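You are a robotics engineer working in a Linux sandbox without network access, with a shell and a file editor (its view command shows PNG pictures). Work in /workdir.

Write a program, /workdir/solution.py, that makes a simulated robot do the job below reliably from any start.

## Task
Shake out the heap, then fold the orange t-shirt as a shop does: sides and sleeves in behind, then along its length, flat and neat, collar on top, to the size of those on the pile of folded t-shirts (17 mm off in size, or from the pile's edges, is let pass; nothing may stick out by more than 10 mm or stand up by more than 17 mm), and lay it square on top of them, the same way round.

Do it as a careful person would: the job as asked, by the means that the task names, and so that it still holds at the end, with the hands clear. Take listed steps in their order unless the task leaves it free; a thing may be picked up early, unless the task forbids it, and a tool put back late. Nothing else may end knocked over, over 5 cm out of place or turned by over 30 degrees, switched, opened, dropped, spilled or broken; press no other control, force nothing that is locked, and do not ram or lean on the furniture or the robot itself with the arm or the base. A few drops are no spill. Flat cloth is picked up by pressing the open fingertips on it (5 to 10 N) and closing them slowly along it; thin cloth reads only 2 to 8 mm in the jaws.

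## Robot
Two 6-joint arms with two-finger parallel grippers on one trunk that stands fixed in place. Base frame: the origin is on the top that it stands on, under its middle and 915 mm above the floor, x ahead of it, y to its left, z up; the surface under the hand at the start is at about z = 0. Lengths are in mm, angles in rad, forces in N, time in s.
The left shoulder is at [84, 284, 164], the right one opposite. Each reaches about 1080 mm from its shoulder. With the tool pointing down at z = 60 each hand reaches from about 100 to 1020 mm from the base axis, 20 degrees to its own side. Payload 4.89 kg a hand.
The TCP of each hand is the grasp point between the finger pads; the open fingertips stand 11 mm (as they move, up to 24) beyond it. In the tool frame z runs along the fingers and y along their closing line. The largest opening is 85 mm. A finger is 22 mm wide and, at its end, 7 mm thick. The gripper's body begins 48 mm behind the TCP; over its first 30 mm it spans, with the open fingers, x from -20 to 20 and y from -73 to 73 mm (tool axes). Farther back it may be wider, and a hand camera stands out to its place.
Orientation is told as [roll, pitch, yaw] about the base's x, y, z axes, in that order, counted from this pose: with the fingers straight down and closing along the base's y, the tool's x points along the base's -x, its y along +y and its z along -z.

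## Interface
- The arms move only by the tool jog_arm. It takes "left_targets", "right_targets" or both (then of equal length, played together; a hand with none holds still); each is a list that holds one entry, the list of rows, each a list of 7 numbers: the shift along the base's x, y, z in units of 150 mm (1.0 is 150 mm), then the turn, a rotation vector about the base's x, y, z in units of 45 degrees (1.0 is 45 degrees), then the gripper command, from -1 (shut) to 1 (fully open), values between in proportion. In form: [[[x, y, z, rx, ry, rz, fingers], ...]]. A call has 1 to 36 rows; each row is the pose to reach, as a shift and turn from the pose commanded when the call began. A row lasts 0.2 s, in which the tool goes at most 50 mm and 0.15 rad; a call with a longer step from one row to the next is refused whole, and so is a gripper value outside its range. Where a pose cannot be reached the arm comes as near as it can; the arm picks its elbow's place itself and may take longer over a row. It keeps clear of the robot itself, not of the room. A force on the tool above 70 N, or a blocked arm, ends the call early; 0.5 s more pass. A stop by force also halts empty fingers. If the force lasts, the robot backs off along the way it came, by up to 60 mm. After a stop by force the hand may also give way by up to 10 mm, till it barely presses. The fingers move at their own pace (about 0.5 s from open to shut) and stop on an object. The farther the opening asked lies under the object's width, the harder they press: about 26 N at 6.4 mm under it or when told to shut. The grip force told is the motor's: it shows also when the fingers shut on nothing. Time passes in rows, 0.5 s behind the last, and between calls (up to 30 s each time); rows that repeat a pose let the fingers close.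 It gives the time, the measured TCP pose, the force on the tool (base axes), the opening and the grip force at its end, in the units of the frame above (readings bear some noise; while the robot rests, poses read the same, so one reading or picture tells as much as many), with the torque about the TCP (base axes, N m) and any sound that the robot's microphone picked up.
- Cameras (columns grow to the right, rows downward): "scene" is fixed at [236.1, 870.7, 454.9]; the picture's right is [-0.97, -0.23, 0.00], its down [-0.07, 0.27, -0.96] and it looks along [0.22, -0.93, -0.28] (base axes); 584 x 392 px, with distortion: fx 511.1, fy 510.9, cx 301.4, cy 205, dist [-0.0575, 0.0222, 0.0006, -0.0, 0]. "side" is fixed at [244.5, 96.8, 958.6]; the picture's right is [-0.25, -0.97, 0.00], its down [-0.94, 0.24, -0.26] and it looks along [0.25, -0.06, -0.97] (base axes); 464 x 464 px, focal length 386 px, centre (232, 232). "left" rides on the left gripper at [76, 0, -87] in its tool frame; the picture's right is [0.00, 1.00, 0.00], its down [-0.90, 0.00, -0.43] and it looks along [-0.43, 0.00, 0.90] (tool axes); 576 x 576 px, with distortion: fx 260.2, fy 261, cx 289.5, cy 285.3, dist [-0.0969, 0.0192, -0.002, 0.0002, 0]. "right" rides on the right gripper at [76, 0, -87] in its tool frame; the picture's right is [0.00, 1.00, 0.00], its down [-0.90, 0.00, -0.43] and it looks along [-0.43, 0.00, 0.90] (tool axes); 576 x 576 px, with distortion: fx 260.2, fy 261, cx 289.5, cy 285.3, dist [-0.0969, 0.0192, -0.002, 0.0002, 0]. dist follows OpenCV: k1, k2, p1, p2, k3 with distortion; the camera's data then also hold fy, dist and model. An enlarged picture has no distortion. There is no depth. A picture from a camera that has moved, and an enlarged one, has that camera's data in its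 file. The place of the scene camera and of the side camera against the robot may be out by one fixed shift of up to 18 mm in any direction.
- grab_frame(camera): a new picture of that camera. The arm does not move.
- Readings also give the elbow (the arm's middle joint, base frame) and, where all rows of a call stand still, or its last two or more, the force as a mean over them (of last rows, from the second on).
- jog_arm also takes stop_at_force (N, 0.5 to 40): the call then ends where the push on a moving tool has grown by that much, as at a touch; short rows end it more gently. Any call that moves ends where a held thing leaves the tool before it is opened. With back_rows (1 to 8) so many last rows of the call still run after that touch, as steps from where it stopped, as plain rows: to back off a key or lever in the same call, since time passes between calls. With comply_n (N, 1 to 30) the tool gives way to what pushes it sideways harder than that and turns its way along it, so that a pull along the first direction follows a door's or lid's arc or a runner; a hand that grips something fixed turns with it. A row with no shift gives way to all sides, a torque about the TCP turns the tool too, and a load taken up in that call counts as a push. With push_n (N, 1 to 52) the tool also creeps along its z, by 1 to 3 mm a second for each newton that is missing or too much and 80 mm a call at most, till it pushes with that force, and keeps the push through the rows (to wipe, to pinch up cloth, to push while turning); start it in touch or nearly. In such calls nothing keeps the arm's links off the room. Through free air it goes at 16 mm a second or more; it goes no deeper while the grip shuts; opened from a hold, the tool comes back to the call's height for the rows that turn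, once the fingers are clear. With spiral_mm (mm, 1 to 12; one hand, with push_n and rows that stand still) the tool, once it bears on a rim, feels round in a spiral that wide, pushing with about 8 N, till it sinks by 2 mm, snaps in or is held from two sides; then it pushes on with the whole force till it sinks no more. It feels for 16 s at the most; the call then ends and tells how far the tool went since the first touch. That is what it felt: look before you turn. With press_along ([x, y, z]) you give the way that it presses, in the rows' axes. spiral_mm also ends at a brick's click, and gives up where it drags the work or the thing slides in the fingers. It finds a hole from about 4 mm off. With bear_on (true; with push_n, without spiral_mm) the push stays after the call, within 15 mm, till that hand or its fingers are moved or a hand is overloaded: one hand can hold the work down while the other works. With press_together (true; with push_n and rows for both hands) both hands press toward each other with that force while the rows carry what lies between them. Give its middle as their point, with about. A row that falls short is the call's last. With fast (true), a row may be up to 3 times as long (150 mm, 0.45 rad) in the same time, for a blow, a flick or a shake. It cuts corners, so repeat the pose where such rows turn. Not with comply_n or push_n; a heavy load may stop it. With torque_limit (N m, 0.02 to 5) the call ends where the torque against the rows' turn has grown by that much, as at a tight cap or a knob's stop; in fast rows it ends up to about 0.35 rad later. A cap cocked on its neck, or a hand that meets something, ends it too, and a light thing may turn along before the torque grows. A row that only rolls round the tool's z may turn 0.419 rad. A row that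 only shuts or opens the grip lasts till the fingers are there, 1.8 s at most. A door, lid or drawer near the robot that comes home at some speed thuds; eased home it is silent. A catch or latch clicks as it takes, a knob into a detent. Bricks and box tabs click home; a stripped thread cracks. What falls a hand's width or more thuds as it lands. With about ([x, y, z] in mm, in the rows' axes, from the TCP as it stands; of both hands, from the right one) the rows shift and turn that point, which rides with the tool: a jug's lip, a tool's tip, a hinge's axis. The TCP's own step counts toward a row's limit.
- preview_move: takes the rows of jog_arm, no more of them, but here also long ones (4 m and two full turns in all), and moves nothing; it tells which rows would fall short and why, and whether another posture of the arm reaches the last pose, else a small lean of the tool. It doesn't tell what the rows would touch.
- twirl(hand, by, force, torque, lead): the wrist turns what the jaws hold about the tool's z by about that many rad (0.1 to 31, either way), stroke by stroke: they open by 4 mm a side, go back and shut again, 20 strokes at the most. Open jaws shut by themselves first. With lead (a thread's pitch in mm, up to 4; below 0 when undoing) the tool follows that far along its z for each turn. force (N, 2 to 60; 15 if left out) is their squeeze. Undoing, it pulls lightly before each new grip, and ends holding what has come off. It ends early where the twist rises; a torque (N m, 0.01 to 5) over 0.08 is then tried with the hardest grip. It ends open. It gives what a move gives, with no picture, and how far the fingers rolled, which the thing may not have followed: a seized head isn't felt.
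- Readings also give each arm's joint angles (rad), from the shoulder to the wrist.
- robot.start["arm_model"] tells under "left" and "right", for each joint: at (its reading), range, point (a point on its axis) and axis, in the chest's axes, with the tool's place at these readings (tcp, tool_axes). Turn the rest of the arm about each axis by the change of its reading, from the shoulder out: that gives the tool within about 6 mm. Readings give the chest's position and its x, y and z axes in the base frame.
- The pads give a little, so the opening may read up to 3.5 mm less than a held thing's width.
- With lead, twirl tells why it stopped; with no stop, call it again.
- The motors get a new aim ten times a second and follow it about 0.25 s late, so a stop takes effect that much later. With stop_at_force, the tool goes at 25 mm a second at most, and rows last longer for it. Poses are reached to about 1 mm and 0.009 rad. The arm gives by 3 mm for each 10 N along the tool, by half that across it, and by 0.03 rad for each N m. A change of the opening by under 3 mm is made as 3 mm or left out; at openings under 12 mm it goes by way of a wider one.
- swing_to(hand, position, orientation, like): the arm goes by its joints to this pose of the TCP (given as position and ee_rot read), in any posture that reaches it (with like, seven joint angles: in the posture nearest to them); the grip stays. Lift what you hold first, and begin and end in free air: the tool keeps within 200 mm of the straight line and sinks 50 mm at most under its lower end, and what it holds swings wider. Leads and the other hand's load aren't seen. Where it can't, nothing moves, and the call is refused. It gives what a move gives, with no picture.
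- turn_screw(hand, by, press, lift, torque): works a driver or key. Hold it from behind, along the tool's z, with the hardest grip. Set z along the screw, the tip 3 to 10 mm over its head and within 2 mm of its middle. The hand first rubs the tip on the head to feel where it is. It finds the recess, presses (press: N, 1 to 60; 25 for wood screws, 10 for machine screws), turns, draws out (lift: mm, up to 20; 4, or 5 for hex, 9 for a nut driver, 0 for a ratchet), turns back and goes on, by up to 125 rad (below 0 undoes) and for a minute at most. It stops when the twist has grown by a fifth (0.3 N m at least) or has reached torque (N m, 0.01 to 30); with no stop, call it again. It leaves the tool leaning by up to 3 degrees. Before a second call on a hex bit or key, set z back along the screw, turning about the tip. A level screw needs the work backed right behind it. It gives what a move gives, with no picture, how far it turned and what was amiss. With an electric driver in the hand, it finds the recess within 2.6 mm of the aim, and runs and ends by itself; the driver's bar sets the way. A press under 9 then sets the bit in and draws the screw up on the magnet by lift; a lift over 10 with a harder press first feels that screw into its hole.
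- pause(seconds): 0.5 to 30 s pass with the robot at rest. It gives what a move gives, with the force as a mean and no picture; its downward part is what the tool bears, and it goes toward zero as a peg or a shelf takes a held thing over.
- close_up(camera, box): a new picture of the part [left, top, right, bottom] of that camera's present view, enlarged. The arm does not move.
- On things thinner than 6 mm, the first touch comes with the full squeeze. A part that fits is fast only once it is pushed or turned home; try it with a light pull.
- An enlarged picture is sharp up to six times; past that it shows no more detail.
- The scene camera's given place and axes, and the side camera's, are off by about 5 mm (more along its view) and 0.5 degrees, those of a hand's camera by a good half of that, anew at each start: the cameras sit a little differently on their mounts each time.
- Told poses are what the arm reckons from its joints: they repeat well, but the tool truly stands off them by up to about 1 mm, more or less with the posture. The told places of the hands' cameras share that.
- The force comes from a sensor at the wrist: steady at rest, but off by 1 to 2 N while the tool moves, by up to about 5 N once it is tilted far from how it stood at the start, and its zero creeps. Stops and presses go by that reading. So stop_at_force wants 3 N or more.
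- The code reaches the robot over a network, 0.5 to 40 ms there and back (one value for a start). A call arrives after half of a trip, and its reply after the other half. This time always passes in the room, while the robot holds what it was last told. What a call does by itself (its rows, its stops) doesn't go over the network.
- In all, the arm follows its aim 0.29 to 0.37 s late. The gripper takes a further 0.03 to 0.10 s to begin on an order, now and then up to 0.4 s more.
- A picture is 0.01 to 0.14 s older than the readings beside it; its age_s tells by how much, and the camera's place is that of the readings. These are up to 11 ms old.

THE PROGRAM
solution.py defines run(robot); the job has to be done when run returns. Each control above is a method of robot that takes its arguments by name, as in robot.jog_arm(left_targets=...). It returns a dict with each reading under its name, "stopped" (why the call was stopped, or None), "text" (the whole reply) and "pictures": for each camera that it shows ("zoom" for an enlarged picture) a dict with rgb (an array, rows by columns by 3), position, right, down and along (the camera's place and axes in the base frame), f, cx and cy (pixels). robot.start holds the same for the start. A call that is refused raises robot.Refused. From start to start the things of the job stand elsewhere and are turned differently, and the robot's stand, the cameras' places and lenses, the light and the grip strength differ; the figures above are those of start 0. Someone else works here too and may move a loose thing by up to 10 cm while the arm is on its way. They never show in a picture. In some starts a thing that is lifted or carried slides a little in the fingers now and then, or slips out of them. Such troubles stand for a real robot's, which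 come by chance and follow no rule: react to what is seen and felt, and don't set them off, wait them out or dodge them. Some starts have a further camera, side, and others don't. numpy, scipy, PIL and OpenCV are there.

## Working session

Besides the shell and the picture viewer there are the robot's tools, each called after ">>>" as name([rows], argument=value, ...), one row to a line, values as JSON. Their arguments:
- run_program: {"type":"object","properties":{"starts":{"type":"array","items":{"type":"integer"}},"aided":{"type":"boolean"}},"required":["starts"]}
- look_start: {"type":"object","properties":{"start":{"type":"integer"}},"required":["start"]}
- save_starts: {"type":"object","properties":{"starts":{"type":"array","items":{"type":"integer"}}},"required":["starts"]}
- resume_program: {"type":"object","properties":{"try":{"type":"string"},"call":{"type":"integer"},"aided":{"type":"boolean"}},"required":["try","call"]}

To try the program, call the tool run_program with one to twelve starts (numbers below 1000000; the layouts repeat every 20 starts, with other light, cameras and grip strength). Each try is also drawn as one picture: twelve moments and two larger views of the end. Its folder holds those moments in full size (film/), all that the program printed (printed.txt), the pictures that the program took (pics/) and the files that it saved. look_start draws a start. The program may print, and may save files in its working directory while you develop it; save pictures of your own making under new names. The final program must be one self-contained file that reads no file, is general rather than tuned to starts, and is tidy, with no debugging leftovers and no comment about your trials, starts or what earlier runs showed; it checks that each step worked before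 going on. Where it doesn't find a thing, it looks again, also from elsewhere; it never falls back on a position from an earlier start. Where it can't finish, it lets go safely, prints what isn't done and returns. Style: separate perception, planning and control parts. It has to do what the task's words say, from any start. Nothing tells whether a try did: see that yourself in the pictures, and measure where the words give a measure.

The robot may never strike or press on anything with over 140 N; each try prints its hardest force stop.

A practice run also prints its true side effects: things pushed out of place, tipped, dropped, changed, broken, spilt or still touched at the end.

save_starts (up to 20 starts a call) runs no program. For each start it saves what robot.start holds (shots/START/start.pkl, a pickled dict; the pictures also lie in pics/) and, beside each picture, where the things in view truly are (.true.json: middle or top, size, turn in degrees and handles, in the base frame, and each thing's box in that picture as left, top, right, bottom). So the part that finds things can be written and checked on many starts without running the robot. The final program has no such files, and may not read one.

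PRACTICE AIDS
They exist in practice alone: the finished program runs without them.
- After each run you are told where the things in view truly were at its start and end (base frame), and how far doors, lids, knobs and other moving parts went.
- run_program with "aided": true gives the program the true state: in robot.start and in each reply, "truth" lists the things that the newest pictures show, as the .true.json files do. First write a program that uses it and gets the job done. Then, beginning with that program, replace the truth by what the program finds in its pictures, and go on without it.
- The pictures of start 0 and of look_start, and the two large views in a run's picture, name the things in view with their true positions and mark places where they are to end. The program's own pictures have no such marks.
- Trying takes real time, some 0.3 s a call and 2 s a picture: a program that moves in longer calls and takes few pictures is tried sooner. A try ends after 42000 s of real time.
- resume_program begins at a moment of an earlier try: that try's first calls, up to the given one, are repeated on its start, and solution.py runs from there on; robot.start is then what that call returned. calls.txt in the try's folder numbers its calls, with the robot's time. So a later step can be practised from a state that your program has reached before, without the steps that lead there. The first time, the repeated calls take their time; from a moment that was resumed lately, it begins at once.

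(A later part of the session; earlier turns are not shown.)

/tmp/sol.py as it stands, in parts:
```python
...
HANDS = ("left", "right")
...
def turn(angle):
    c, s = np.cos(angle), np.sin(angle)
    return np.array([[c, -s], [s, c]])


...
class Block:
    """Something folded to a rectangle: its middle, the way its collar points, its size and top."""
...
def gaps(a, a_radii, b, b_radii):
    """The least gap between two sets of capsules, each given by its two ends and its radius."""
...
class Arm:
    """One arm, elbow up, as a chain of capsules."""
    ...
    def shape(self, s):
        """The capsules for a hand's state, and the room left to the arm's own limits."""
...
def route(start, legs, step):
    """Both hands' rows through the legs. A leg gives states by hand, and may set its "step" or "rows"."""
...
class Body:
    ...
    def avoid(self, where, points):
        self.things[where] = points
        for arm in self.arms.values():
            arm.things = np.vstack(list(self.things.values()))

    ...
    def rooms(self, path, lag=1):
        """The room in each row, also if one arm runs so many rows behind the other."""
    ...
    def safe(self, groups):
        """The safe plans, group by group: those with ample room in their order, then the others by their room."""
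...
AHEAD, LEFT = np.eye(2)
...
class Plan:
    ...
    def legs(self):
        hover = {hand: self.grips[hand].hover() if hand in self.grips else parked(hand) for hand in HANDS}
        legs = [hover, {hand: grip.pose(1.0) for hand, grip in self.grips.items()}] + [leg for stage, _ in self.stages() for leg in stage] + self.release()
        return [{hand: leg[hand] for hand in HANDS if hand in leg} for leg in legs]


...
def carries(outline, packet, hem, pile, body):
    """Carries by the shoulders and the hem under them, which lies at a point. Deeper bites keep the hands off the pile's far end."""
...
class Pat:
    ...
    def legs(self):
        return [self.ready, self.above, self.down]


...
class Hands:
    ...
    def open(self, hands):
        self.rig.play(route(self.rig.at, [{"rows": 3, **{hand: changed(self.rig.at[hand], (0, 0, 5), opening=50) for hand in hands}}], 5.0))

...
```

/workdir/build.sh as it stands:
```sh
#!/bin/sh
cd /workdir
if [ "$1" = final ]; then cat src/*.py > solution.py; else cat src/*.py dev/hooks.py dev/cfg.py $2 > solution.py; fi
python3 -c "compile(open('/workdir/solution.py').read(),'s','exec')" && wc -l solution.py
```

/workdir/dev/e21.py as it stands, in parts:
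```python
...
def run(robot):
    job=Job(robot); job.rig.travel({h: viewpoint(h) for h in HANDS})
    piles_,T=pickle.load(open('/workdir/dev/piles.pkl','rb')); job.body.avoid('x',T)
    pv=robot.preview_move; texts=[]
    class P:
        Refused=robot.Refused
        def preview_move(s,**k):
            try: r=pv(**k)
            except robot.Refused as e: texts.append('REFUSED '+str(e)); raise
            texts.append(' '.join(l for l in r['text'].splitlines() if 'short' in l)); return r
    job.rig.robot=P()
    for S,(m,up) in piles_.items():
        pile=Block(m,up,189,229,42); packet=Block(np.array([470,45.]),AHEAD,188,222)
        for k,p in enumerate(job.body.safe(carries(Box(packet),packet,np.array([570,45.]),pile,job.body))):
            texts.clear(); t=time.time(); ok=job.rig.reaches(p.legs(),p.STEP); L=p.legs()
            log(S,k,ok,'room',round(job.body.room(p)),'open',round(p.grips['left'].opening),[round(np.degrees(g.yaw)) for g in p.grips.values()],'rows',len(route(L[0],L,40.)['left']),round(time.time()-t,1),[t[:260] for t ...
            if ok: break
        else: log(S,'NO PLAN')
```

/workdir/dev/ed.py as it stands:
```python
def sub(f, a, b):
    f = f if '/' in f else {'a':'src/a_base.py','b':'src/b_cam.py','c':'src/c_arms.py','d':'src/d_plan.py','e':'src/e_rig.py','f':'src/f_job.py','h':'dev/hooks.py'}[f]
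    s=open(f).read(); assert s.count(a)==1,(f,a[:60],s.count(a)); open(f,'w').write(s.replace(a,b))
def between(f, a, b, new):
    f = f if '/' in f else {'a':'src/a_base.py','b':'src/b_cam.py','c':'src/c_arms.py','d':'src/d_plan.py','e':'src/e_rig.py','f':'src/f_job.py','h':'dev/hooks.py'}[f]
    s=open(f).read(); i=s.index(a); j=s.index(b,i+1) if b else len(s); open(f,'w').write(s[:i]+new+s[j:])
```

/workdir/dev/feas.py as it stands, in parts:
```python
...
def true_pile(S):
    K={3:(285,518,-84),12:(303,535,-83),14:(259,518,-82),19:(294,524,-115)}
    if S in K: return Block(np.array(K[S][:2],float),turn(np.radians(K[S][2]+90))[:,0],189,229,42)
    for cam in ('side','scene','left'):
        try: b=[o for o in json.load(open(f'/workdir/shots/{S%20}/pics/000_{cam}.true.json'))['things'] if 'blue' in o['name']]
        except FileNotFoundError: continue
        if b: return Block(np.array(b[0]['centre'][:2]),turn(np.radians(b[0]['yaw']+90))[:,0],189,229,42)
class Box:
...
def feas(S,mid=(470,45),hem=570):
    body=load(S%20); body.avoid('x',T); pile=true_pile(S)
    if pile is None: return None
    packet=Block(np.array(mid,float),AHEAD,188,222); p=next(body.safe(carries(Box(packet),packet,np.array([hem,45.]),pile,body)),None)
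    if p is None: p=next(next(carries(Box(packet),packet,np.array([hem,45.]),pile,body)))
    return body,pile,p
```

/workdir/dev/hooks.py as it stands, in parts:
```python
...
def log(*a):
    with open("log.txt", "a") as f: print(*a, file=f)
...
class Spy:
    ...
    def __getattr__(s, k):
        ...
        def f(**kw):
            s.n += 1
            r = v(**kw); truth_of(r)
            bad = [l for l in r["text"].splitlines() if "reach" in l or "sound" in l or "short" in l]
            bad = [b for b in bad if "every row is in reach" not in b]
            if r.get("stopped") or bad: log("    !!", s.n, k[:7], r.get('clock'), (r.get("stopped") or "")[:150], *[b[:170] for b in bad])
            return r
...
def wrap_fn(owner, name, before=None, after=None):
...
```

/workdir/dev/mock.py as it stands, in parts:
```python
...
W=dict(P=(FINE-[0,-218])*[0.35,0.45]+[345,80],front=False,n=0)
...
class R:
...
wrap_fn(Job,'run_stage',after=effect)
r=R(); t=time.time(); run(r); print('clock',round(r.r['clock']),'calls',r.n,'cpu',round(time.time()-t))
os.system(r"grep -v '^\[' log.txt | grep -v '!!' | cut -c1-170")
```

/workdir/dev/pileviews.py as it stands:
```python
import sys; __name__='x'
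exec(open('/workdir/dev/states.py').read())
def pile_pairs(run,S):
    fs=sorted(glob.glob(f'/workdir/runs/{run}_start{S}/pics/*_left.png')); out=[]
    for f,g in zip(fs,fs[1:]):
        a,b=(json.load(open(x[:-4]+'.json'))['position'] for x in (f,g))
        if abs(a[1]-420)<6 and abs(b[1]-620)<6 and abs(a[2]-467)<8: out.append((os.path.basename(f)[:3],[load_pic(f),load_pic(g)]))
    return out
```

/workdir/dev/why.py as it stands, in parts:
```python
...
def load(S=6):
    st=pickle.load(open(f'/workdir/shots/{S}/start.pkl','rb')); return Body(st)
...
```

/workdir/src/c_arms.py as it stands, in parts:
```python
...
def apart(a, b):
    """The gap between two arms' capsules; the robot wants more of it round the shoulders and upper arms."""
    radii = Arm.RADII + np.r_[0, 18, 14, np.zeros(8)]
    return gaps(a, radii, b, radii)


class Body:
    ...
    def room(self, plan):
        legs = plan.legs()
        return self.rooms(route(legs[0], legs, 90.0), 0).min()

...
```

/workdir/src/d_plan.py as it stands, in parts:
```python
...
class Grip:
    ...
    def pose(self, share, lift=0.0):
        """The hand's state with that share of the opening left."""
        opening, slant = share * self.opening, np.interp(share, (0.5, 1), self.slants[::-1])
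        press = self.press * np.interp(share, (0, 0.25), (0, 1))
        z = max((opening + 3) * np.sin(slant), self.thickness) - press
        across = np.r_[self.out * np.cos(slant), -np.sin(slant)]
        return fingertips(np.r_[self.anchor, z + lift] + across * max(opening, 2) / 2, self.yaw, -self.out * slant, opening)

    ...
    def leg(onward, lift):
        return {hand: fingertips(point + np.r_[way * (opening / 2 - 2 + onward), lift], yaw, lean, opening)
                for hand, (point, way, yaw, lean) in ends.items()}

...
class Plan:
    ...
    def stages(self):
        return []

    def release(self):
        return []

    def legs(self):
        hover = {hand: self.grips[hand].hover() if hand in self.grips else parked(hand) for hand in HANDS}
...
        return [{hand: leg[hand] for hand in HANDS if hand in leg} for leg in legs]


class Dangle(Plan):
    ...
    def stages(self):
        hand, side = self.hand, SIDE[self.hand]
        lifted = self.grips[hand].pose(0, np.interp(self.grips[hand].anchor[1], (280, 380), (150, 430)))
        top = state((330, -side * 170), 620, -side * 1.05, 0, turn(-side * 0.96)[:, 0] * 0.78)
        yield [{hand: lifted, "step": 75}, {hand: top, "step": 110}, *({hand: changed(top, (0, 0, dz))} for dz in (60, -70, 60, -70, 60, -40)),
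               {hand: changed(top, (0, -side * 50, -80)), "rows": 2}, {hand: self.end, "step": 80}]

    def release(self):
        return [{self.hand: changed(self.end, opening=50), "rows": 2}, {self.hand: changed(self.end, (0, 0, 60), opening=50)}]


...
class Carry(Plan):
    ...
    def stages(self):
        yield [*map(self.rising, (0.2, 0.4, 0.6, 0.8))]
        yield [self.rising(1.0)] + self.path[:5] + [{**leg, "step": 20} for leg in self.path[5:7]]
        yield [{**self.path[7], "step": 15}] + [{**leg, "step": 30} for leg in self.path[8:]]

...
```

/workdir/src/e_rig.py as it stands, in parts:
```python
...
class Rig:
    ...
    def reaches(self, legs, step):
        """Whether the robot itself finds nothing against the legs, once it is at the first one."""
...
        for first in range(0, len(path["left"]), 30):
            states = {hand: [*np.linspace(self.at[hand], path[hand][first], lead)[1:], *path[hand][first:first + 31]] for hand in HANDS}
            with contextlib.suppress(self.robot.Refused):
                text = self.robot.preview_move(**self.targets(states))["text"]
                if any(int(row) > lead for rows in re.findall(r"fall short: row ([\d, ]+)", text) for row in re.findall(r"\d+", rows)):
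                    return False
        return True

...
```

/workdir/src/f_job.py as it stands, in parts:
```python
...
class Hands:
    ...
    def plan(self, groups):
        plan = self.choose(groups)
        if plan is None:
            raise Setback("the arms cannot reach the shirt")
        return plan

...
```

```bash
cd /workdir && cut -c1-330 runs/022_start6/log.txt | head -60
```

```text
0 0 True room 26 open 42 [-90, 90] rows 53 7.0 []
1 0 True room 20 open 42 [-90, 90] rows 57 11.8 []
2 0 True room 18 open 42 [-90, 90] rows 55 14.8 []
3 0 True room 22 open 42 [-90, 90] rows 53 21.9 []
4 0 True room 18 open 42 [-90, 90] rows 57 11.7 []
5 0 True room 23 open 42 [-90, 90] rows 53 13.5 []
6 0 True room 18 open 42 [-90, 90] rows 55 12.8 []
7 0 True room 23 open 42 [-90, 90] rows 53 14.7 []
8 0 True room 12 open 54 [-90, 90] rows 56 25.3 []
9 0 True room 25 open 42 [-90, 90] rows 53 4.1 []
10 0 True room 25 open 42 [-90, 90] rows 53 4.1 []
11 0 True room 23 open 42 [-90, 90] rows 53 12.0 []
12 0 True room 25 open 42 [-90, 90] rows 55 8.1 []
13 0 True room 22 open 42 [-90, 90] rows 53 28.0 []
14 0 True room 17 open 42 [-90, 90] rows 57 15.9 []
15 0 True room 26 open 42 [-90, 90] rows 51 7.6 []
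    preview refuses
16 0 False room 22 open 42 [-90, 90] rows 57 17.4 ['left hand would fall short: row 18 (row 18: the arm would meet the other arm; short by 6.0 mm and 0.07 rad; another posture of the arm reaches the last pose)']
    preview refuses
16 1 False room 17 open 42 [-90, -90] rows 58 1.1 ['left hand would fall short: row 19 (row 19: the arm would meet the other arm; short by 6.0 mm and 0.07 rad; another posture of the arm reaches the last pose)']
    preview refuses
16 2 False room 17 open 42 [90, 90] rows 58 0.9 ['left hand would fall short: row 19 (row 19: the arm would meet the other arm; short by 6.0 mm and 0.07 rad; another posture of the arm reaches the last pose)']
    preview refuses
16 3 False room 22 open 54 [-90, 90] rows 59 15.2 ['left hand would fall short: row 21, 22, 23 (row 21: the arm would meet the other arm; short by 6.0 mm and 0.07 rad; another posture of the arm reaches the last pose)']
    preview refuses
16 4 False room 17 open 54 [-90, -90] rows 60 0.9 ['left hand would fall short: row 22, 23, 24 (row 22: the arm would meet the other arm; short by 6.0 mm and 0.07 rad; another posture of the arm reaches the last pose)']
    preview refuses
16 5 False room 17 open 54 [90, 90] rows 60 0.9 ['left hand would fall short: row 22, 23, 24 (row 22: the arm would meet the other arm; short by 6.0 mm and 0.07 rad; another posture of the arm reaches the last pose)']
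    preview refuses
16 6 False room 22 open 68 [-90, 90] rows 59 29.5 ['left hand would fall short: row 21, 22, 23, 24 (row 21: the arm would meet the other arm; short by 5.0 mm and 0.087 rad; another posture of the arm reaches the last pose)']
    preview refuses
16 7 False room 17 open 68 [-90, -90] rows 59 1.2 ['left hand would fall short: row 21, 22, 23, 24 (row 21: the arm would meet the other arm; short by 5.0 mm and 0.087 rad; another posture of the arm reaches the last pose)']
    preview refuses
16 8 False room 17 open 68 [90, 90] rows 59 1.5 ['left hand would fall short: row 19, 21, 22, 23 (row 19: the arm would meet the other arm; short by 6.0 mm and 0.105 rad; another posture of the arm reaches the last pose) right hand would fall short: row 18 (row 18: the arm would meet the other arm; short by 4']
16 NO PLAN
17 0 True room 24 open 42 [-90, 90] rows 56 5.8 []
18 0 True room 23 open 42 [-90, 90] rows 55 16.4 []
19 0 True room 17 open 42 [90, 90] rows 61 16.8 []
```

```bash
cd /workdir && cat src/*.py > /tmp/sol.py && cat > /tmp/q.py <<'E'
exec(open('/workdir/dev/feas.py').read())
def pairs(body,a,b):
    P={'left':body.arms['left'].shape(a)[0],'right':body.arms['right'].shape(b)[0]}
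    return np.array([[gaps(P['left'][a:a+1],Arm.RADII[a:a+1],P['right'][b:b+1],Arm.RADII[b:b+1]) for b in range(11)] for a in range(11)])
def low(G,n=4): return [(tuple(map(int,np.unravel_index(k,G.shape))),round(G.ravel()[k])) for k in np.argsort(G.ravel())[:n]]
body=load(6); body.avoid('x',T); pile=true_pile(16); packet=Block(np.array([470,45.]),AHEAD,188,222)
G=body.safe(carries(Box(packet),packet,np.array([570,45.]),pile,body))
for k,p in enumerate(G):
    if k not in (0,3): continue
    L=p.legs(); R=route(L[0],L,40.)
    for i in range(39,50):
        print(i-25,np.r_[R['left'][i][:3],np.degrees(R['left'][i][3:6])].round().astype(int).tolist(),np.r_[R['right'][i][:3],np.degrees(R['right'][i][3:6])].round().astype(int).tolist(),low(pairs(body,R['left'][i],R['right'][i]),4),'lagR',low(pairs(body,R['left'][i],R['right'][i-1]),3))
    if k==3: break
E
python3 /tmp/q.py; ls dev
```

```text
14 [199, 583, 259, -67, -41, -5] [251, 424, 262, 113, -25, 14] [((2, 8), 61), ((1, 10), 76), ((2, 10), 77), ((6, 7), 79)] lagR [((2, 8), 72), ((6, 7), 78), ((5, 7), 83)]
15 [184, 576, 247, -67, -45, -4] [238, 418, 250, 113, -30, 12] [((2, 8), 54), ((1, 10), 61), ((2, 10), 64), ((6, 7), 70)] lagR [((6, 7), 64), ((2, 8), 65), ((5, 7), 69)]
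16 [170, 568, 235, -67, -49, -2] [225, 413, 238, 113, -35, 10] [((1, 10), 46), ((2, 8), 47), ((2, 10), 51), ((6, 7), 61)] lagR [((6, 7), 55), ((2, 8), 57), ((5, 7), 59)]
17 [177, 573, 233, -67, -44, -4] [234, 417, 236, 113, -34, 11] [((1, 10), 46), ((2, 8), 48), ((2, 10), 52), ((1, 8), 69)] lagR [((1, 10), 41), ((2, 8), 43), ((2, 10), 46)]
18 [184, 577, 232, -67, -39, -6] [242, 420, 233, 113, -32, 11] [((1, 10), 46), ((2, 8), 48), ((2, 10), 53), ((1, 8), 67)] lagR [((1, 10), 40), ((2, 8), 43), ((2, 10), 47)]
19 [191, 582, 230, -67, -34, -8] [251, 424, 231, 113, -30, 12] [((1, 10), 45), ((2, 8), 47), ((2, 10), 53), ((1, 8), 65)] lagR [((1, 10), 40), ((2, 8), 42), ((2, 10), 47)]
20 [203, 588, 225, -67, -30, -10] [263, 429, 225, 113, -27, 13] [((2, 8), 49), ((1, 10), 50), ((2, 10), 59), ((1, 8), 63)] lagR [((1, 10), 42), ((2, 8), 43), ((2, 10), 50)]
21 [215, 594, 219, -67, -26, -11] [275, 434, 219, 113, -25, 14] [((2, 8), 51), ((1, 10), 56), ((1, 8), 62), ((2, 10), 65)] lagR [((2, 8), 44), ((1, 10), 47), ((2, 10), 56)]
22 [237, 604, 203, -67, -21, -9] [298, 444, 203, 113, -20, 17] [((2, 8), 63), ((1, 8), 63), ((1, 10), 74), ((2, 10), 84)] lagR [((2, 8), 51), ((1, 10), 56), ((1, 8), 63)]
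23 [261, 614, 182, -67, -21, -9] [319, 453, 182, 113, -14, 19] [((1, 8), 68), ((2, 8), 74), ((2, 6), 80), ((2, 5), 87)] lagR [((2, 8), 64), ((1, 8), 67), ((1, 10), 79)]
24 [270, 618, 171, -67, -18, -8] [328, 457, 171, 113, -10, 17] [((1, 8), 70), ((2, 6), 72), ((2, 8), 78), ((2, 5), 79)] lagR [((1, 8), 68), ((2, 8), 74), ((2, 6), 79)]
14 [218, 594, 248, -67, -37, -11] [270, 432, 251, 113, -21, 16] [((2, 8), 57), ((2, 6), 78), ((1, 10), 78), ((2, 10), 81)] lagR [((2, 8), 65), ((2, 6), 80), ((1, 10), 87)]
15 [210, 589, 247, -67, -42, -9] [260, 428, 250, 113, -23, 15] [((2, 8), 54), ((1, 10), 75), ((2, 10), 77), ((2, 6), 80)] lagR [((2, 8), 62), ((2, 6), 82), ((1, 10), 83)]
16 [201, 584, 245, -67, -47, -7] [251, 424, 250, 113, -25, 14] [((2, 8), 51), ((1, 10), 72), ((2, 10), 72), ((2, 7), 78)] lagR [((2, 8), 58), ((1, 10), 80), ((2, 10), 81)]
17 [186, 575, 234, -67, -49, -2] [238, 418, 238, 113, -30, 12] [((2, 8), 51), ((1, 10), 58), ((2, 10), 64), ((6, 7), 64)] lagR [((6, 7), 60), ((2, 8), 61), ((5, 7), 65)]
18 [171, 567, 222, -67, -51, 3] [225, 413, 226, 113, -35, 10] [((6, 7), 43), ((5, 7), 45), ((1, 10), 46), ((6, 6), 49)] lagR [((6, 7), 36), ((5, 7), 39), ((6, 6), 47)]
19 [177, 571, 221, -67, -46, 1] [233, 416, 224, 113, -34, 11] [((1, 10), 46), ((2, 8), 51), ((6, 7), 53), ((5, 7), 55)] lagR [((1, 10), 41), ((2, 8), 47), ((2, 10), 49)]
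20 [183, 575, 220, -67, -41, -1] [241, 420, 222, 113, -32, 11] [((1, 10), 46), ((2, 8), 51), ((2, 10), 55), ((1, 8), 62)] lagR [((1, 10), 40), ((2, 8), 47), ((2, 10), 50)]
21 [190, 579, 219, -67, -36, -3] [249, 423, 220, 113, -30, 12] [((1, 10), 45), ((2, 8), 50), ((2, 10), 55), ((1, 8), 59)] lagR [((1, 10), 40), ((2, 8), 46), ((2, 10), 49)]
22 [200, 586, 214, -67, -31, -7] [260, 428, 214, 113, -27, 13] [((1, 10), 45), ((2, 8), 47), ((1, 8), 55), ((2, 10), 55)] lagR [((1, 10), 38), ((2, 8), 41), ((2, 10), 47)]
23 [211, 593, 208, -67, -26, -11] [271, 432, 208, 113, -25, 14] [((2, 8), 43), ((1, 10), 47), ((1, 8), 51), ((2, 10), 57)] lagR [((2, 8), 37), ((1, 10), 38), ((2, 10), 48)]
24 [232, 602, 194, -67, -21, -9] [293, 441, 193, 113, -20, 17] [((1, 8), 51), ((2, 8), 53), ((1, 10), 64), ((2, 10), 74)] lagR [((2, 8), 43), ((1, 10), 47), ((1, 8), 51)]
body.py
carry_search.py
cfg.py
dataset.py
e1.py
e2.py
e21.py
e3.py
e4.py
e5.py
e6.py
e7.py
ed.py
feas.py
feasall.py
feaslag.py
foldstat.py
hooks.py
kin.py
lib0.py
match.py
mock.py
mont.py
orth.py
ov.sh
patfeas.py
piles.pkl
pileviews.py
rel3.py
rel4.py
relief.py
replan.py
scans.py
sidestat.py
smoke.py
states.py
vm.py
why.py
```

```bash
cd /workdir && python3 - <<'E'
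exec(open('/workdir/dev/ed.py').read())
sub('c','''the robot wants more of it round the shoulders and upper arms."""
    radii = Arm.RADII + np.r_[0, 18, 14, np.zeros(8)]''','''the robot wants more of it round the shoulders, upper arms and fingers."""
    radii = Arm.RADII + np.r_[0, 18, 14, np.zeros(7), 6]''')
sub('d','''        yield [{**self.path[7], "step": 15}] + [{**leg, "step": 30} for leg in self.path[8:]]''',
'''        yield [{**leg, "step": step} for leg, step in zip(self.path[7:], itertools.chain((10, 6, 8), itertools.repeat(30)))]''')
sub('e','''        path, lead = route(legs[0], legs, step), 5''','''        path, lead = route(legs[0], legs, step), 5''')
sub('d','''        legs = [hover, {hand: grip.pose(1.0) for hand, grip in self.grips.items()}] + [leg for stage in self.stages() for leg in stage] + self.release()
        return [{hand: leg[hand] for hand in HANDS if hand in leg} for leg in legs]
''','''        return [hover, {hand: grip.pose(1.0) for hand, grip in self.grips.items()}, *itertools.chain(*self.stages()), *self.release()]
''')
sub('c','''        legs = plan.legs()
        return self.rooms(''','''        legs = [{hand: leg[hand] for hand in HANDS if hand in leg} for leg in plan.legs()]
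        return self.rooms(''')
s=open('dev/e21.py').read()
s=s.replace("    for S,(m,up) in piles_.items():\n","""    cases=[(S,piles_[S]) for S in (16,18,6,14,2,11,1,19,8,17)]+[(f'{S}{d}{a}',(piles_[S][0]+d,turn(np.radians(a))@piles_[S][1])) for S in (16,6,14) for d,a in (([-5,-3],2),([-5,3],-2))]
    for S,(m,up) in cases:
""").replace("pile=Block(m,up,189,229,42)","pile=Block(m,up,189,229,42); log('')")
open('dev/e21.py','w').write(s)
E
./build.sh && python3 dev/mock.py 20 | tail -3; ./build.sh dev dev/e21.py
```

```text
1561 solution.py
    piles []
END
clock 134 calls 74 cpu 20
1586 solution.py
```

>>> run_program(starts=[6], aided=true)

```text
start 6: the program ran to its end; ended at 190 s after 49 calls; force stops 0; side effects: none; picture: runs/023_start6/film.png
truly, at the start (base frame, mm): orange t-shirt middle [332.0, 80.0, 35.0], its own corners (two of the hem, then the upper outer ends) [[288.0, 87.0, 1.0], [338.0, 107.0, 2.0], [448.0, 89.0, 1.0], [292.0, 22.0, 1.0]], the middle of its top edge [362.0, 79.0, 56.0], 18% lying open; ramekin middle [559.0, -247.0, 23.0], turned -75.0 degrees; sealed box of foil sheets middle [765.0, -100.0, 45.0], turned -76.0 degrees; salad spinner crank middle [580.0, 375.0, 69.0], turned to -0.0 degrees (shut 0.0, open 360.0); salad spinner lid middle [578.0, 530.0, 148.0], turned to -0.0 degrees (shut 0.0, open 100.0); salad spinner basket middle [580.0, 530.0, 63.0], turned to 0.0 degrees (shut 0.0, open 90.0); salad spinner middle [580.0, 522.0, 70.0], turned -90.0 degrees; nutcracker lever middle [838.0, 363.0, 245.0], turned to 85.0 degrees (shut 0.0, open 85.0); walnut middle [677.0, 279.0, 14.0], turned -73.0 degrees; folded blue t-shirt middle [270.0, 503.0, 31.0], turned -89.0 degrees; walnut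 middle [687.0, 206.0, 14.0], turned -50.0 degrees; walnut middle [658.0, 144.0, 14.0], turned -5.0 degrees; folded green t-shirt middle [272.0, 498.0, 10.0], turned -91.0 degrees
truly, at the end (base frame, mm): orange t-shirt middle [332.0, 80.0, 35.0], its own corners (two of the hem, then the upper outer ends) [[288.0, 87.0, 1.0], [338.0, 107.0, 2.0], [448.0, 89.0, 1.0], [292.0, 22.0, 1.0]], the middle of its top edge [362.0, 79.0, 56.0], 18% lying open
truly, parts that move: salad spinner crank turns from 0 (shut) to 360 (open) degrees: -0 at the start, -0 to -0 on the way, -0 at the end; salad spinner lid turns from 0 (shut) to 100 (open) degrees: -0 at the start, -0 to -0 on the way, -0 at the end; salad spinner basket turns from 0 (shut) to 90 (open) degrees: 0 at the start, 0 to 0 on the way, 0 at the end; nutcracker lever turns from 0 (shut) to 85 (open) degrees: 85 at the start, 85 to 85 on the way, 85 at the end
```

```bash
cd /workdir && grep -v "preview refuses" runs/023_start6/log.txt | grep . | cut -c1-190 | head -60
```

```text
16 0 True room 19 open 42 [-90, 90] rows 71 23.6 []
18 0 True room 22 open 42 [-90, 90] rows 68 15.0 []
6 0 True room 17 open 42 [-90, 90] rows 69 16.1 []
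14 0 True room 15 open 42 [-90, 90] rows 70 14.8 []
2 0 True room 18 open 42 [-90, 90] rows 71 15.8 []
11 0 True room 20 open 42 [-90, 90] rows 68 19.4 []
1 0 True room 20 open 42 [-90, 90] rows 74 15.8 []
19 0 True room 17 open 42 [90, 90] rows 77 18.1 []
8 0 True room 12 open 54 [-90, 90] rows 71 31.9 []
17 0 True room 22 open 42 [-90, 90] rows 69 15.4 []
16[-5, -3]2 0 True room 20 open 42 [-90, 90] rows 72 18.2 []
16[-5, 3]-2 0 True room 22 open 42 [-90, 90] rows 73 19.6 []
6[-5, -3]2 0 True room 13 open 42 [-90, 90] rows 69 19.5 []
6[-5, 3]-2 0 True room 16 open 42 [-90, -90] rows 71 18.6 []
14[-5, -3]2 0 True room 14 open 42 [-90, 90] rows 69 19.8 []
14[-5, 3]-2 0 True room 13 open 42 [90, 90] rows 69 20.6 []
```

```bash
cd /workdir && cat > dev/cfg.py <<'E'


LIMIT = 11500
E
python3 - <<'E'
exec(open('/workdir/dev/ed.py').read())
sub('h',"            s.n += 1\n","            s.n += 1\n            if time.time() - _T0 > LIMIT: raise TimeoutError('dev limit')\n")
sub('dev/mock.py',"r=R(); t=time.time()","""def _bump(r,rel,*a):
    W['n']+=1
    if W['n']<3: rel.rise[200:210,180:190]=12; rel.rise[80:90,100:110]=9
wrap_fn(Relief,'__init__',after=_bump)
r=R(); t=time.time()""")
E
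./build.sh && python3 dev/mock.py 20 | tail -16; cp -r src src_024
```

```text
1563 solution.py
    room 22 {'left': -91, 'right': 89}
    clear 1
    clear 2
  v9 s20 v9 laid 183 x 238 r3 d13 o[3,1,1,-3] 2
    piles []
    relief 3 rise 0.0
    pat [242.9, 469.6, 70.5, 0.0, -0.2, -0.0, 35.0] 138.4000000000001
    pat [358.3, 549.6, 70.9, 0.0, -0.0, -0.0, 35.0] 143.8000000000001
    relief 4 rise 0.0
    pat [242.9, 469.6, 70.5, 0.0, -0.2, -0.0, 35.0] 152.70000000000013
    pat [358.3, 549.6, 70.9, 0.0, -0.0, -0.0, 35.0] 158.10000000000014
    relief 5 rise 0.0
  v10 s20 v10 laid 183 x 238 r3 d13 o[3,1,1,-3] 2
    piles []
END
clock 163 calls 96 cpu 14
```

>>> run_program(starts=[41,44,46,48,49,50,51,53,55,56,58,59], aided=true)

```text
start 41: the program ran to its end; ended at 704 s after 450 calls; force stops 0; side effects: child tee is still touched; picture: runs/024_start41/film.png
truly, at the start (base frame, mm): orange t-shirt middle [354.0, 77.0, 32.0], its own corners (two of the hem, then the upper outer ends) [[350.0, 156.0, 1.0], [358.0, 84.0, 1.0], [256.0, 28.0, 1.0], [431.0, 132.0, 1.0]], the middle of its top edge [332.0, -7.0, 5.0], 21% lying open; salad spinner lid middle [578.0, 530.0, 148.0], turned to -0.0 degrees (shut 0.0, open 100.0); salad spinner crank middle [580.0, 375.0, 69.0], turned to -0.0 degrees (shut 0.0, open 360.0); nutcracker lever middle [813.0, 381.0, 245.0], turned to 85.0 degrees (shut 0.0, open 85.0); salad spinner basket middle [580.0, 530.0, 63.0], turned to 0.0 degrees (shut 0.0, open 90.0); salad spinner middle [580.0, 522.0, 70.0], turned -90.0 degrees; paper towel roll middle [800.0, 510.0, 140.0], turned 0.0 degrees; ramekin middle [583.0, -265.0, 23.0], turned -117.0 degrees; walnut middle [667.0, 285.0,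 14.0], turned -86.0 degrees; sealed box of foil sheets middle [765.0, -100.0, 45.0], turned -76.0 degrees; walnut middle [681.0, 217.0, 14.0], turned -49.0 degrees; nutcracker middle [817.0, 278.0, 37.0], turned 3.0 degrees; folded blue t-shirt middle [306.0, 584.0, 31.0], turned -67.0 degrees; walnut middle [680.0, 131.0, 14.0], turned -20.0 degrees; folded green t-shirt middle [302.0, 539.0, 10.0], turned -87.0 degrees
truly, at the end (base frame, mm): orange t-shirt middle [297.0, 36.0, 12.0], its own corners (two of the hem, then the upper outer ends) [[324.0, -158.0, 2.0], [335.0, -148.0, 4.0], [427.0, 99.0, 1.0], [222.0, 129.0, 1.0]], the middle of its top edge [250.0, 244.0, 19.0], 47% lying open; ramekin middle [583.0, -265.0, 23.0], turned -117.0 degrees; salad spinner lid middle [578.0, 530.0, 148.0], turned to -0.0 degrees (shut 0.0, open 100.0); salad spinner crank middle [580.0, 375.0, 69.0], turned to -0.0 degrees (shut 0.0, open 360.0); salad spinner basket middle [580.0, 530.0, 63.0], turned to 0.0 degrees (shut 0.0, open 90.0); salad spinner middle [580.0, 522.0, 70.0], turned -90.0 degrees; folded blue t-shirt middle [311.0, 596.0, 31.0], turned -64.0 degrees; folded green t-shirt middle [308.0, 551.0, 10.0], turned -84.0 degrees
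truly, parts that move: salad spinner lid turns from 0 (shut) to 100 (open) degrees: -0 at the start, -0 to -0 on the way, -0 at the end; salad spinner crank turns from 0 (shut) to 360 (open) degrees: -0 at the start, -0 to -0 on the way, -0 at the end; nutcracker lever turns from 0 (shut) to 85 (open) degrees: 85 at the start, 85 to 85 on the way, 85 at the end; salad spinner basket turns from 0 (shut) to 90 (open) degrees: 0 at the start, 0 to 0 on the way, 0 at the end; hand coffee mill crank turns from 0 (shut) to 360 (open) degrees: 0 at the start, 0 to 0 on the way, 0 at the end; hand coffee mill grounds drawer slides from 0 (shut) to 75 (open) mm: 0 at the start, 0 to 0 on the way, 0 at the end
Starting over: the shirt is short of the pile's edge by 18 mm
Starting over: the shirt is short of the pile's edge by 22 mm
error

start 44: the program ran to its end; ended at 490 s after 361 calls; force stops 0; side effects: none; picture: runs/024_start44/film.png
truly, at the start (base frame, mm): orange t-shirt middle [332.0, 80.0, 35.0], its own corners (two of the hem, then the upper outer ends) [[288.0, 87.0, 1.0], [338.0, 107.0, 2.0], [448.0, 89.0, 1.0], [292.0, 22.0, 1.0]], the middle of its top edge [362.0, 79.0, 56.0], 18% lying open; nutcracker lever middle [827.0, 363.0, 245.0], turned to 85.0 degrees (shut 0.0, open 85.0); salad spinner lid middle [578.0, 530.0, 148.0], turned to -0.0 degrees (shut 0.0, open 100.0); salad spinner crank middle [580.0, 375.0, 69.0], turned to -0.0 degrees (shut 0.0, open 360.0); paper towel roll middle [809.0, 498.0, 140.0], turned -1.0 degrees; salad spinner basket middle [580.0, 530.0, 63.0], turned to 0.0 degrees (shut 0.0, open 90.0); salad spinner middle [580.0, 522.0, 70.0], turned -90.0 degrees; walnut middle [665.0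, 292.0, 14.0], turned -56.0 degrees; sealed box of foil sheets middle [765.0, -100.0, 45.0], turned -76.0 degrees; ramekin middle [540.0, -270.0, 23.0], turned -103.0 degrees; walnut middle [686.0, 211.0, 14.0], turned -31.0 degrees; nutcracker middle [826.0, 260.0, 37.0], turned -1.0 degrees; walnut middle [687.0, 141.0, 14.0], turned 1.0 degrees; rinsed brussels sprout middle [781.0, 648.0, 16.0], turned 1.0 degrees
truly, at the end (base frame, mm): orange t-shirt middle [263.0, 539.0, 53.0], its own corners (two of the hem, then the upper outer ends) [[352.0, 539.0, 52.0], [343.0, 474.0, 52.0], [239.0, 517.0, 48.0], [275.0, 579.0, 51.0]], the middle of its top edge [373.0, 516.0, 44.0], 28% lying open; hand coffee mill crank middle [465.0, 810.0, 169.0], turned to 0.0 degrees (shut 0.0, open 360.0); salad spinner lid middle [578.0, 530.0, 148.0], turned to -0.0 degrees (shut 0.0, open 100.0); lid middle [265.0, 760.0, 56.0], turned -90.0 degrees; folded blue t-shirt middle [277.0, 533.0, 31.0], turned -103.0 degrees; salad spinner basket middle [580.0, 530.0, 63.0], turned to 0.0 degrees (shut 0.0, open 90.0); folded green t-shirt middle [276.0, 524.0, 10.0], turned -104.0 degrees; salad spinner middle [580.0, 522.0, 70.0], turned -90.0 degrees; lid middle [280.0, 910.0, 119.0], turned -90.0 degrees; snap lid tub middle [265.0, 760.0, 29.0], turned -90.0 degrees; hand coffee mill middle [530.0, 810.0, 74.0], turned -90.0 degrees; hand coffee mill grounds drawer middle [502.0, 810.0, 35.0], slid to 0.0 (shut 0.0, open 75.0); salad spinner crank middle [580.0, 375.0, 69.0], turned to -0.0 degrees (shut 0.0, open 360.0); preserving jar middle [280.0, 910.0, 62.0], turned -90.0 degrees
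truly, parts that move: nutcracker lever turns from 0 (shut) to 85 (open) degrees: 85 at the start, 85 to 85 on the way, 85 at the end; salad spinner lid turns from 0 (shut) to 100 (open) degrees: -0 at the start, -0 to -0 on the way, -0 at the end; salad spinner crank turns from 0 (shut) to 360 (open) degrees: -0 at the start, -0 to -0 on the way, -0 at the end; salad spinner basket turns from 0 (shut) to 90 (open) degrees: 0 at the start, 0 to 0 on the way, 0 at the end; hand coffee mill crank turns from 0 (shut) to 360 (open) degrees: 0 at the start, 0 to 0 on the way, 0 at the end; hand coffee mill grounds drawer slides from 0 (shut) to 75 (open) mm: 0 at the start, 0 to 0 on the way, 0 at the end
Starting over: the width is off by 17 mm

start 46: the program ran to its end; ended at 744 s after 453 calls; force stops 0; side effects: child tee is still touched; picture: runs/024_start46/film.png
truly, at the start (base frame, mm): orange t-shirt middle [332.0, 80.0, 35.0], its own corners (two of the hem, then the upper outer ends) [[288.0, 87.0, 1.0], [338.0, 107.0, 2.0], [448.0, 89.0, 1.0], [292.0, 22.0, 1.0]], the middle of its top edge [362.0, 79.0, 56.0], 18% lying open; salad spinner lid middle [578.0, 530.0, 148.0], turned to -0.0 degrees (shut 0.0, open 100.0); salad spinner crank middle [580.0, 375.0, 69.0], turned to -0.0 degrees (shut 0.0, open 360.0); salad spinner basket middle [580.0, 530.0, 63.0], turned to 0.0 degrees (shut 0.0, open 90.0); salad spinner middle [580.0, 522.0, 70.0], turned -90.0 degrees; nutcracker lever middle [838.0, 363.0, 245.0], turned to 85.0 degrees (shut 0.0, open 85.0); paper towel roll middle [824.0, 502.0, 140.0], turned -3.0 degrees; ramekin middle [559.0, -247.0, 23.0], turned -75.0 degrees; sealed box of foil sheets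 middle [765.0, -100.0, 45.0], turned -76.0 degrees; walnut middle [677.0, 279.0, 14.0], turned -73.0 degrees; rinsed brussels sprout middle [768.0, 601.0, 16.0], turned -3.0 degrees; walnut middle [687.0, 206.0, 14.0], turned -50.0 degrees; hand coffee mill crank middle [465.0, 810.0, 169.0], turned to 0.0 degrees (shut 0.0, open 360.0); rinsed brussels sprout middle [753.0, 711.0, 16.0], turned -12.0 degrees; folded blue t-shirt middle [270.0, 503.0, 31.0], turned -89.0 degrees; nutcracker middle [837.0, 260.0, 37.0], turned 0.0 degrees
truly, at the end (base frame, mm): orange t-shirt middle [336.0, 45.0, 5.0], its own corners (two of the hem, then the upper outer ends) [[547.0, 197.0, 15.0], [554.0, -101.0, 15.0], [229.0, -95.0, 1.0], [220.0, 269.0, 6.0]], the middle of its top edge [133.0, 37.0, 2.0], 93% lying open; walnut middle [658.0, 144.0, 14.0], turned -5.0 degrees; walnut middle [687.0, 206.0, 14.0], turned -50.0 degrees; ramekin middle [559.0, -247.0, 23.0], turned -75.0 degrees; walnut middle [677.0, 279.0, 14.0], turned -73.0 degrees; salad spinner crank middle [580.0, 375.0, 69.0], turned to -0.0 degrees (shut 0.0, open 360.0); sealed box of foil sheets middle [765.0, -100.0, 45.0], turned -76.0 degrees; nutcracker middle [837.0, 260.0, 37.0], turned 0.0 degrees; salad spinner middle [580.0, 522.0, 70.0], turned -90.0 degrees; salad spinner basket middle [580.0, 530.0, 63.0], turned to 0.0 degrees (shut 0.0, open 90.0); salad spinner lid middle [578.0, 530.0, 148.0], turned to -0.0 degrees (shut 0.0, open 100.0); nutcracker lever middle [838.0, 363.0, 245.0], turned to 85.0 degrees (shut 0.0, open 85.0); folded blue t-shirt middle [270.0, 503.0, 31.0], turned -89.0 degrees; folded green t-shirt middle [272.0, 498.0, 10.0], turned -91.0 degrees; paper towel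 roll middle [824.0, 502.0, 140.0], turned -3.0 degrees
truly, parts that move: salad spinner lid turns from 0 (shut) to 100 (open) degrees: -0 at the start, -0 to -0 on the way, -0 at the end; salad spinner crank turns from 0 (shut) to 360 (open) degrees: -0 at the start, -0 to -0 on the way, -0 at the end; salad spinner basket turns from 0 (shut) to 90 (open) degrees: 0 at the start, 0 to 0 on the way, 0 at the end; nutcracker lever turns from 0 (shut) to 85 (open) degrees: 85 at the start, 85 to 85 on the way, 85 at the end; hand coffee mill crank turns from 0 (shut) to 360 (open) degrees: 0 at the start, 0 to 0 on the way, 0 at the end; hand coffee mill grounds drawer slides from 0 (shut) to 75 (open) mm: 0 at the start, 0 to 0 on the way, 0 at the end
Starting over: the shirt does not lie flat
error

start 48: the program ran to its end; ended at 743 s after 449 calls; force stops 0; side effects: child tee is still touched; picture: runs/024_start48/film.png
truly, at the start (base frame, mm): orange t-shirt middle [354.0, 77.0, 32.0], its own corners (two of the hem, then the upper outer ends) [[350.0, 156.0, 1.0], [358.0, 84.0, 1.0], [256.0, 28.0, 1.0], [431.0, 132.0, 1.0]], the middle of its top edge [332.0, -7.0, 5.0], 21% lying open; salad spinner lid middle [578.0, 530.0, 148.0], turned to -0.0 degrees (shut 0.0, open 100.0); salad spinner crank middle [580.0, 375.0, 69.0], turned to -0.0 degrees (shut 0.0, open 360.0); salad spinner basket middle [580.0, 530.0, 63.0], turned to -0.0 degrees (shut 0.0, open 90.0); salad spinner middle [580.0, 522.0, 70.0], turned -90.0 degrees; nutcracker lever middle [833.0, 378.0, 245.0], turned to 85.0 degrees (shut 0.0, open 85.0); paper towel roll middle [800.0, 505.0, 140.0], turned 1.0 degrees; sealed box of foil sheets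 middle [765.0, -100.0, 45.0], turned -76.0 degrees; ramekin middle [563.0, -242.0, 23.0], turned -112.0 degrees; walnut middle [668.0, 274.0, 14.0], turned -103.0 degrees; walnut middle [701.0, 148.0, 14.0], turned -4.0 degrees; folded blue t-shirt middle [360.0, 621.0, 26.0], turned -94.0 degrees; walnut middle [687.0, 206.0, 14.0], turned -50.0 degrees; nutcracker middle [828.0, 275.0, 37.0], turned -2.0 degrees; hand coffee mill middle [530.0, 810.0, 74.0], turned -90.0 degrees; folded green t-shirt middle [266.0, 514.0, 10.0], turned -95.0 degrees
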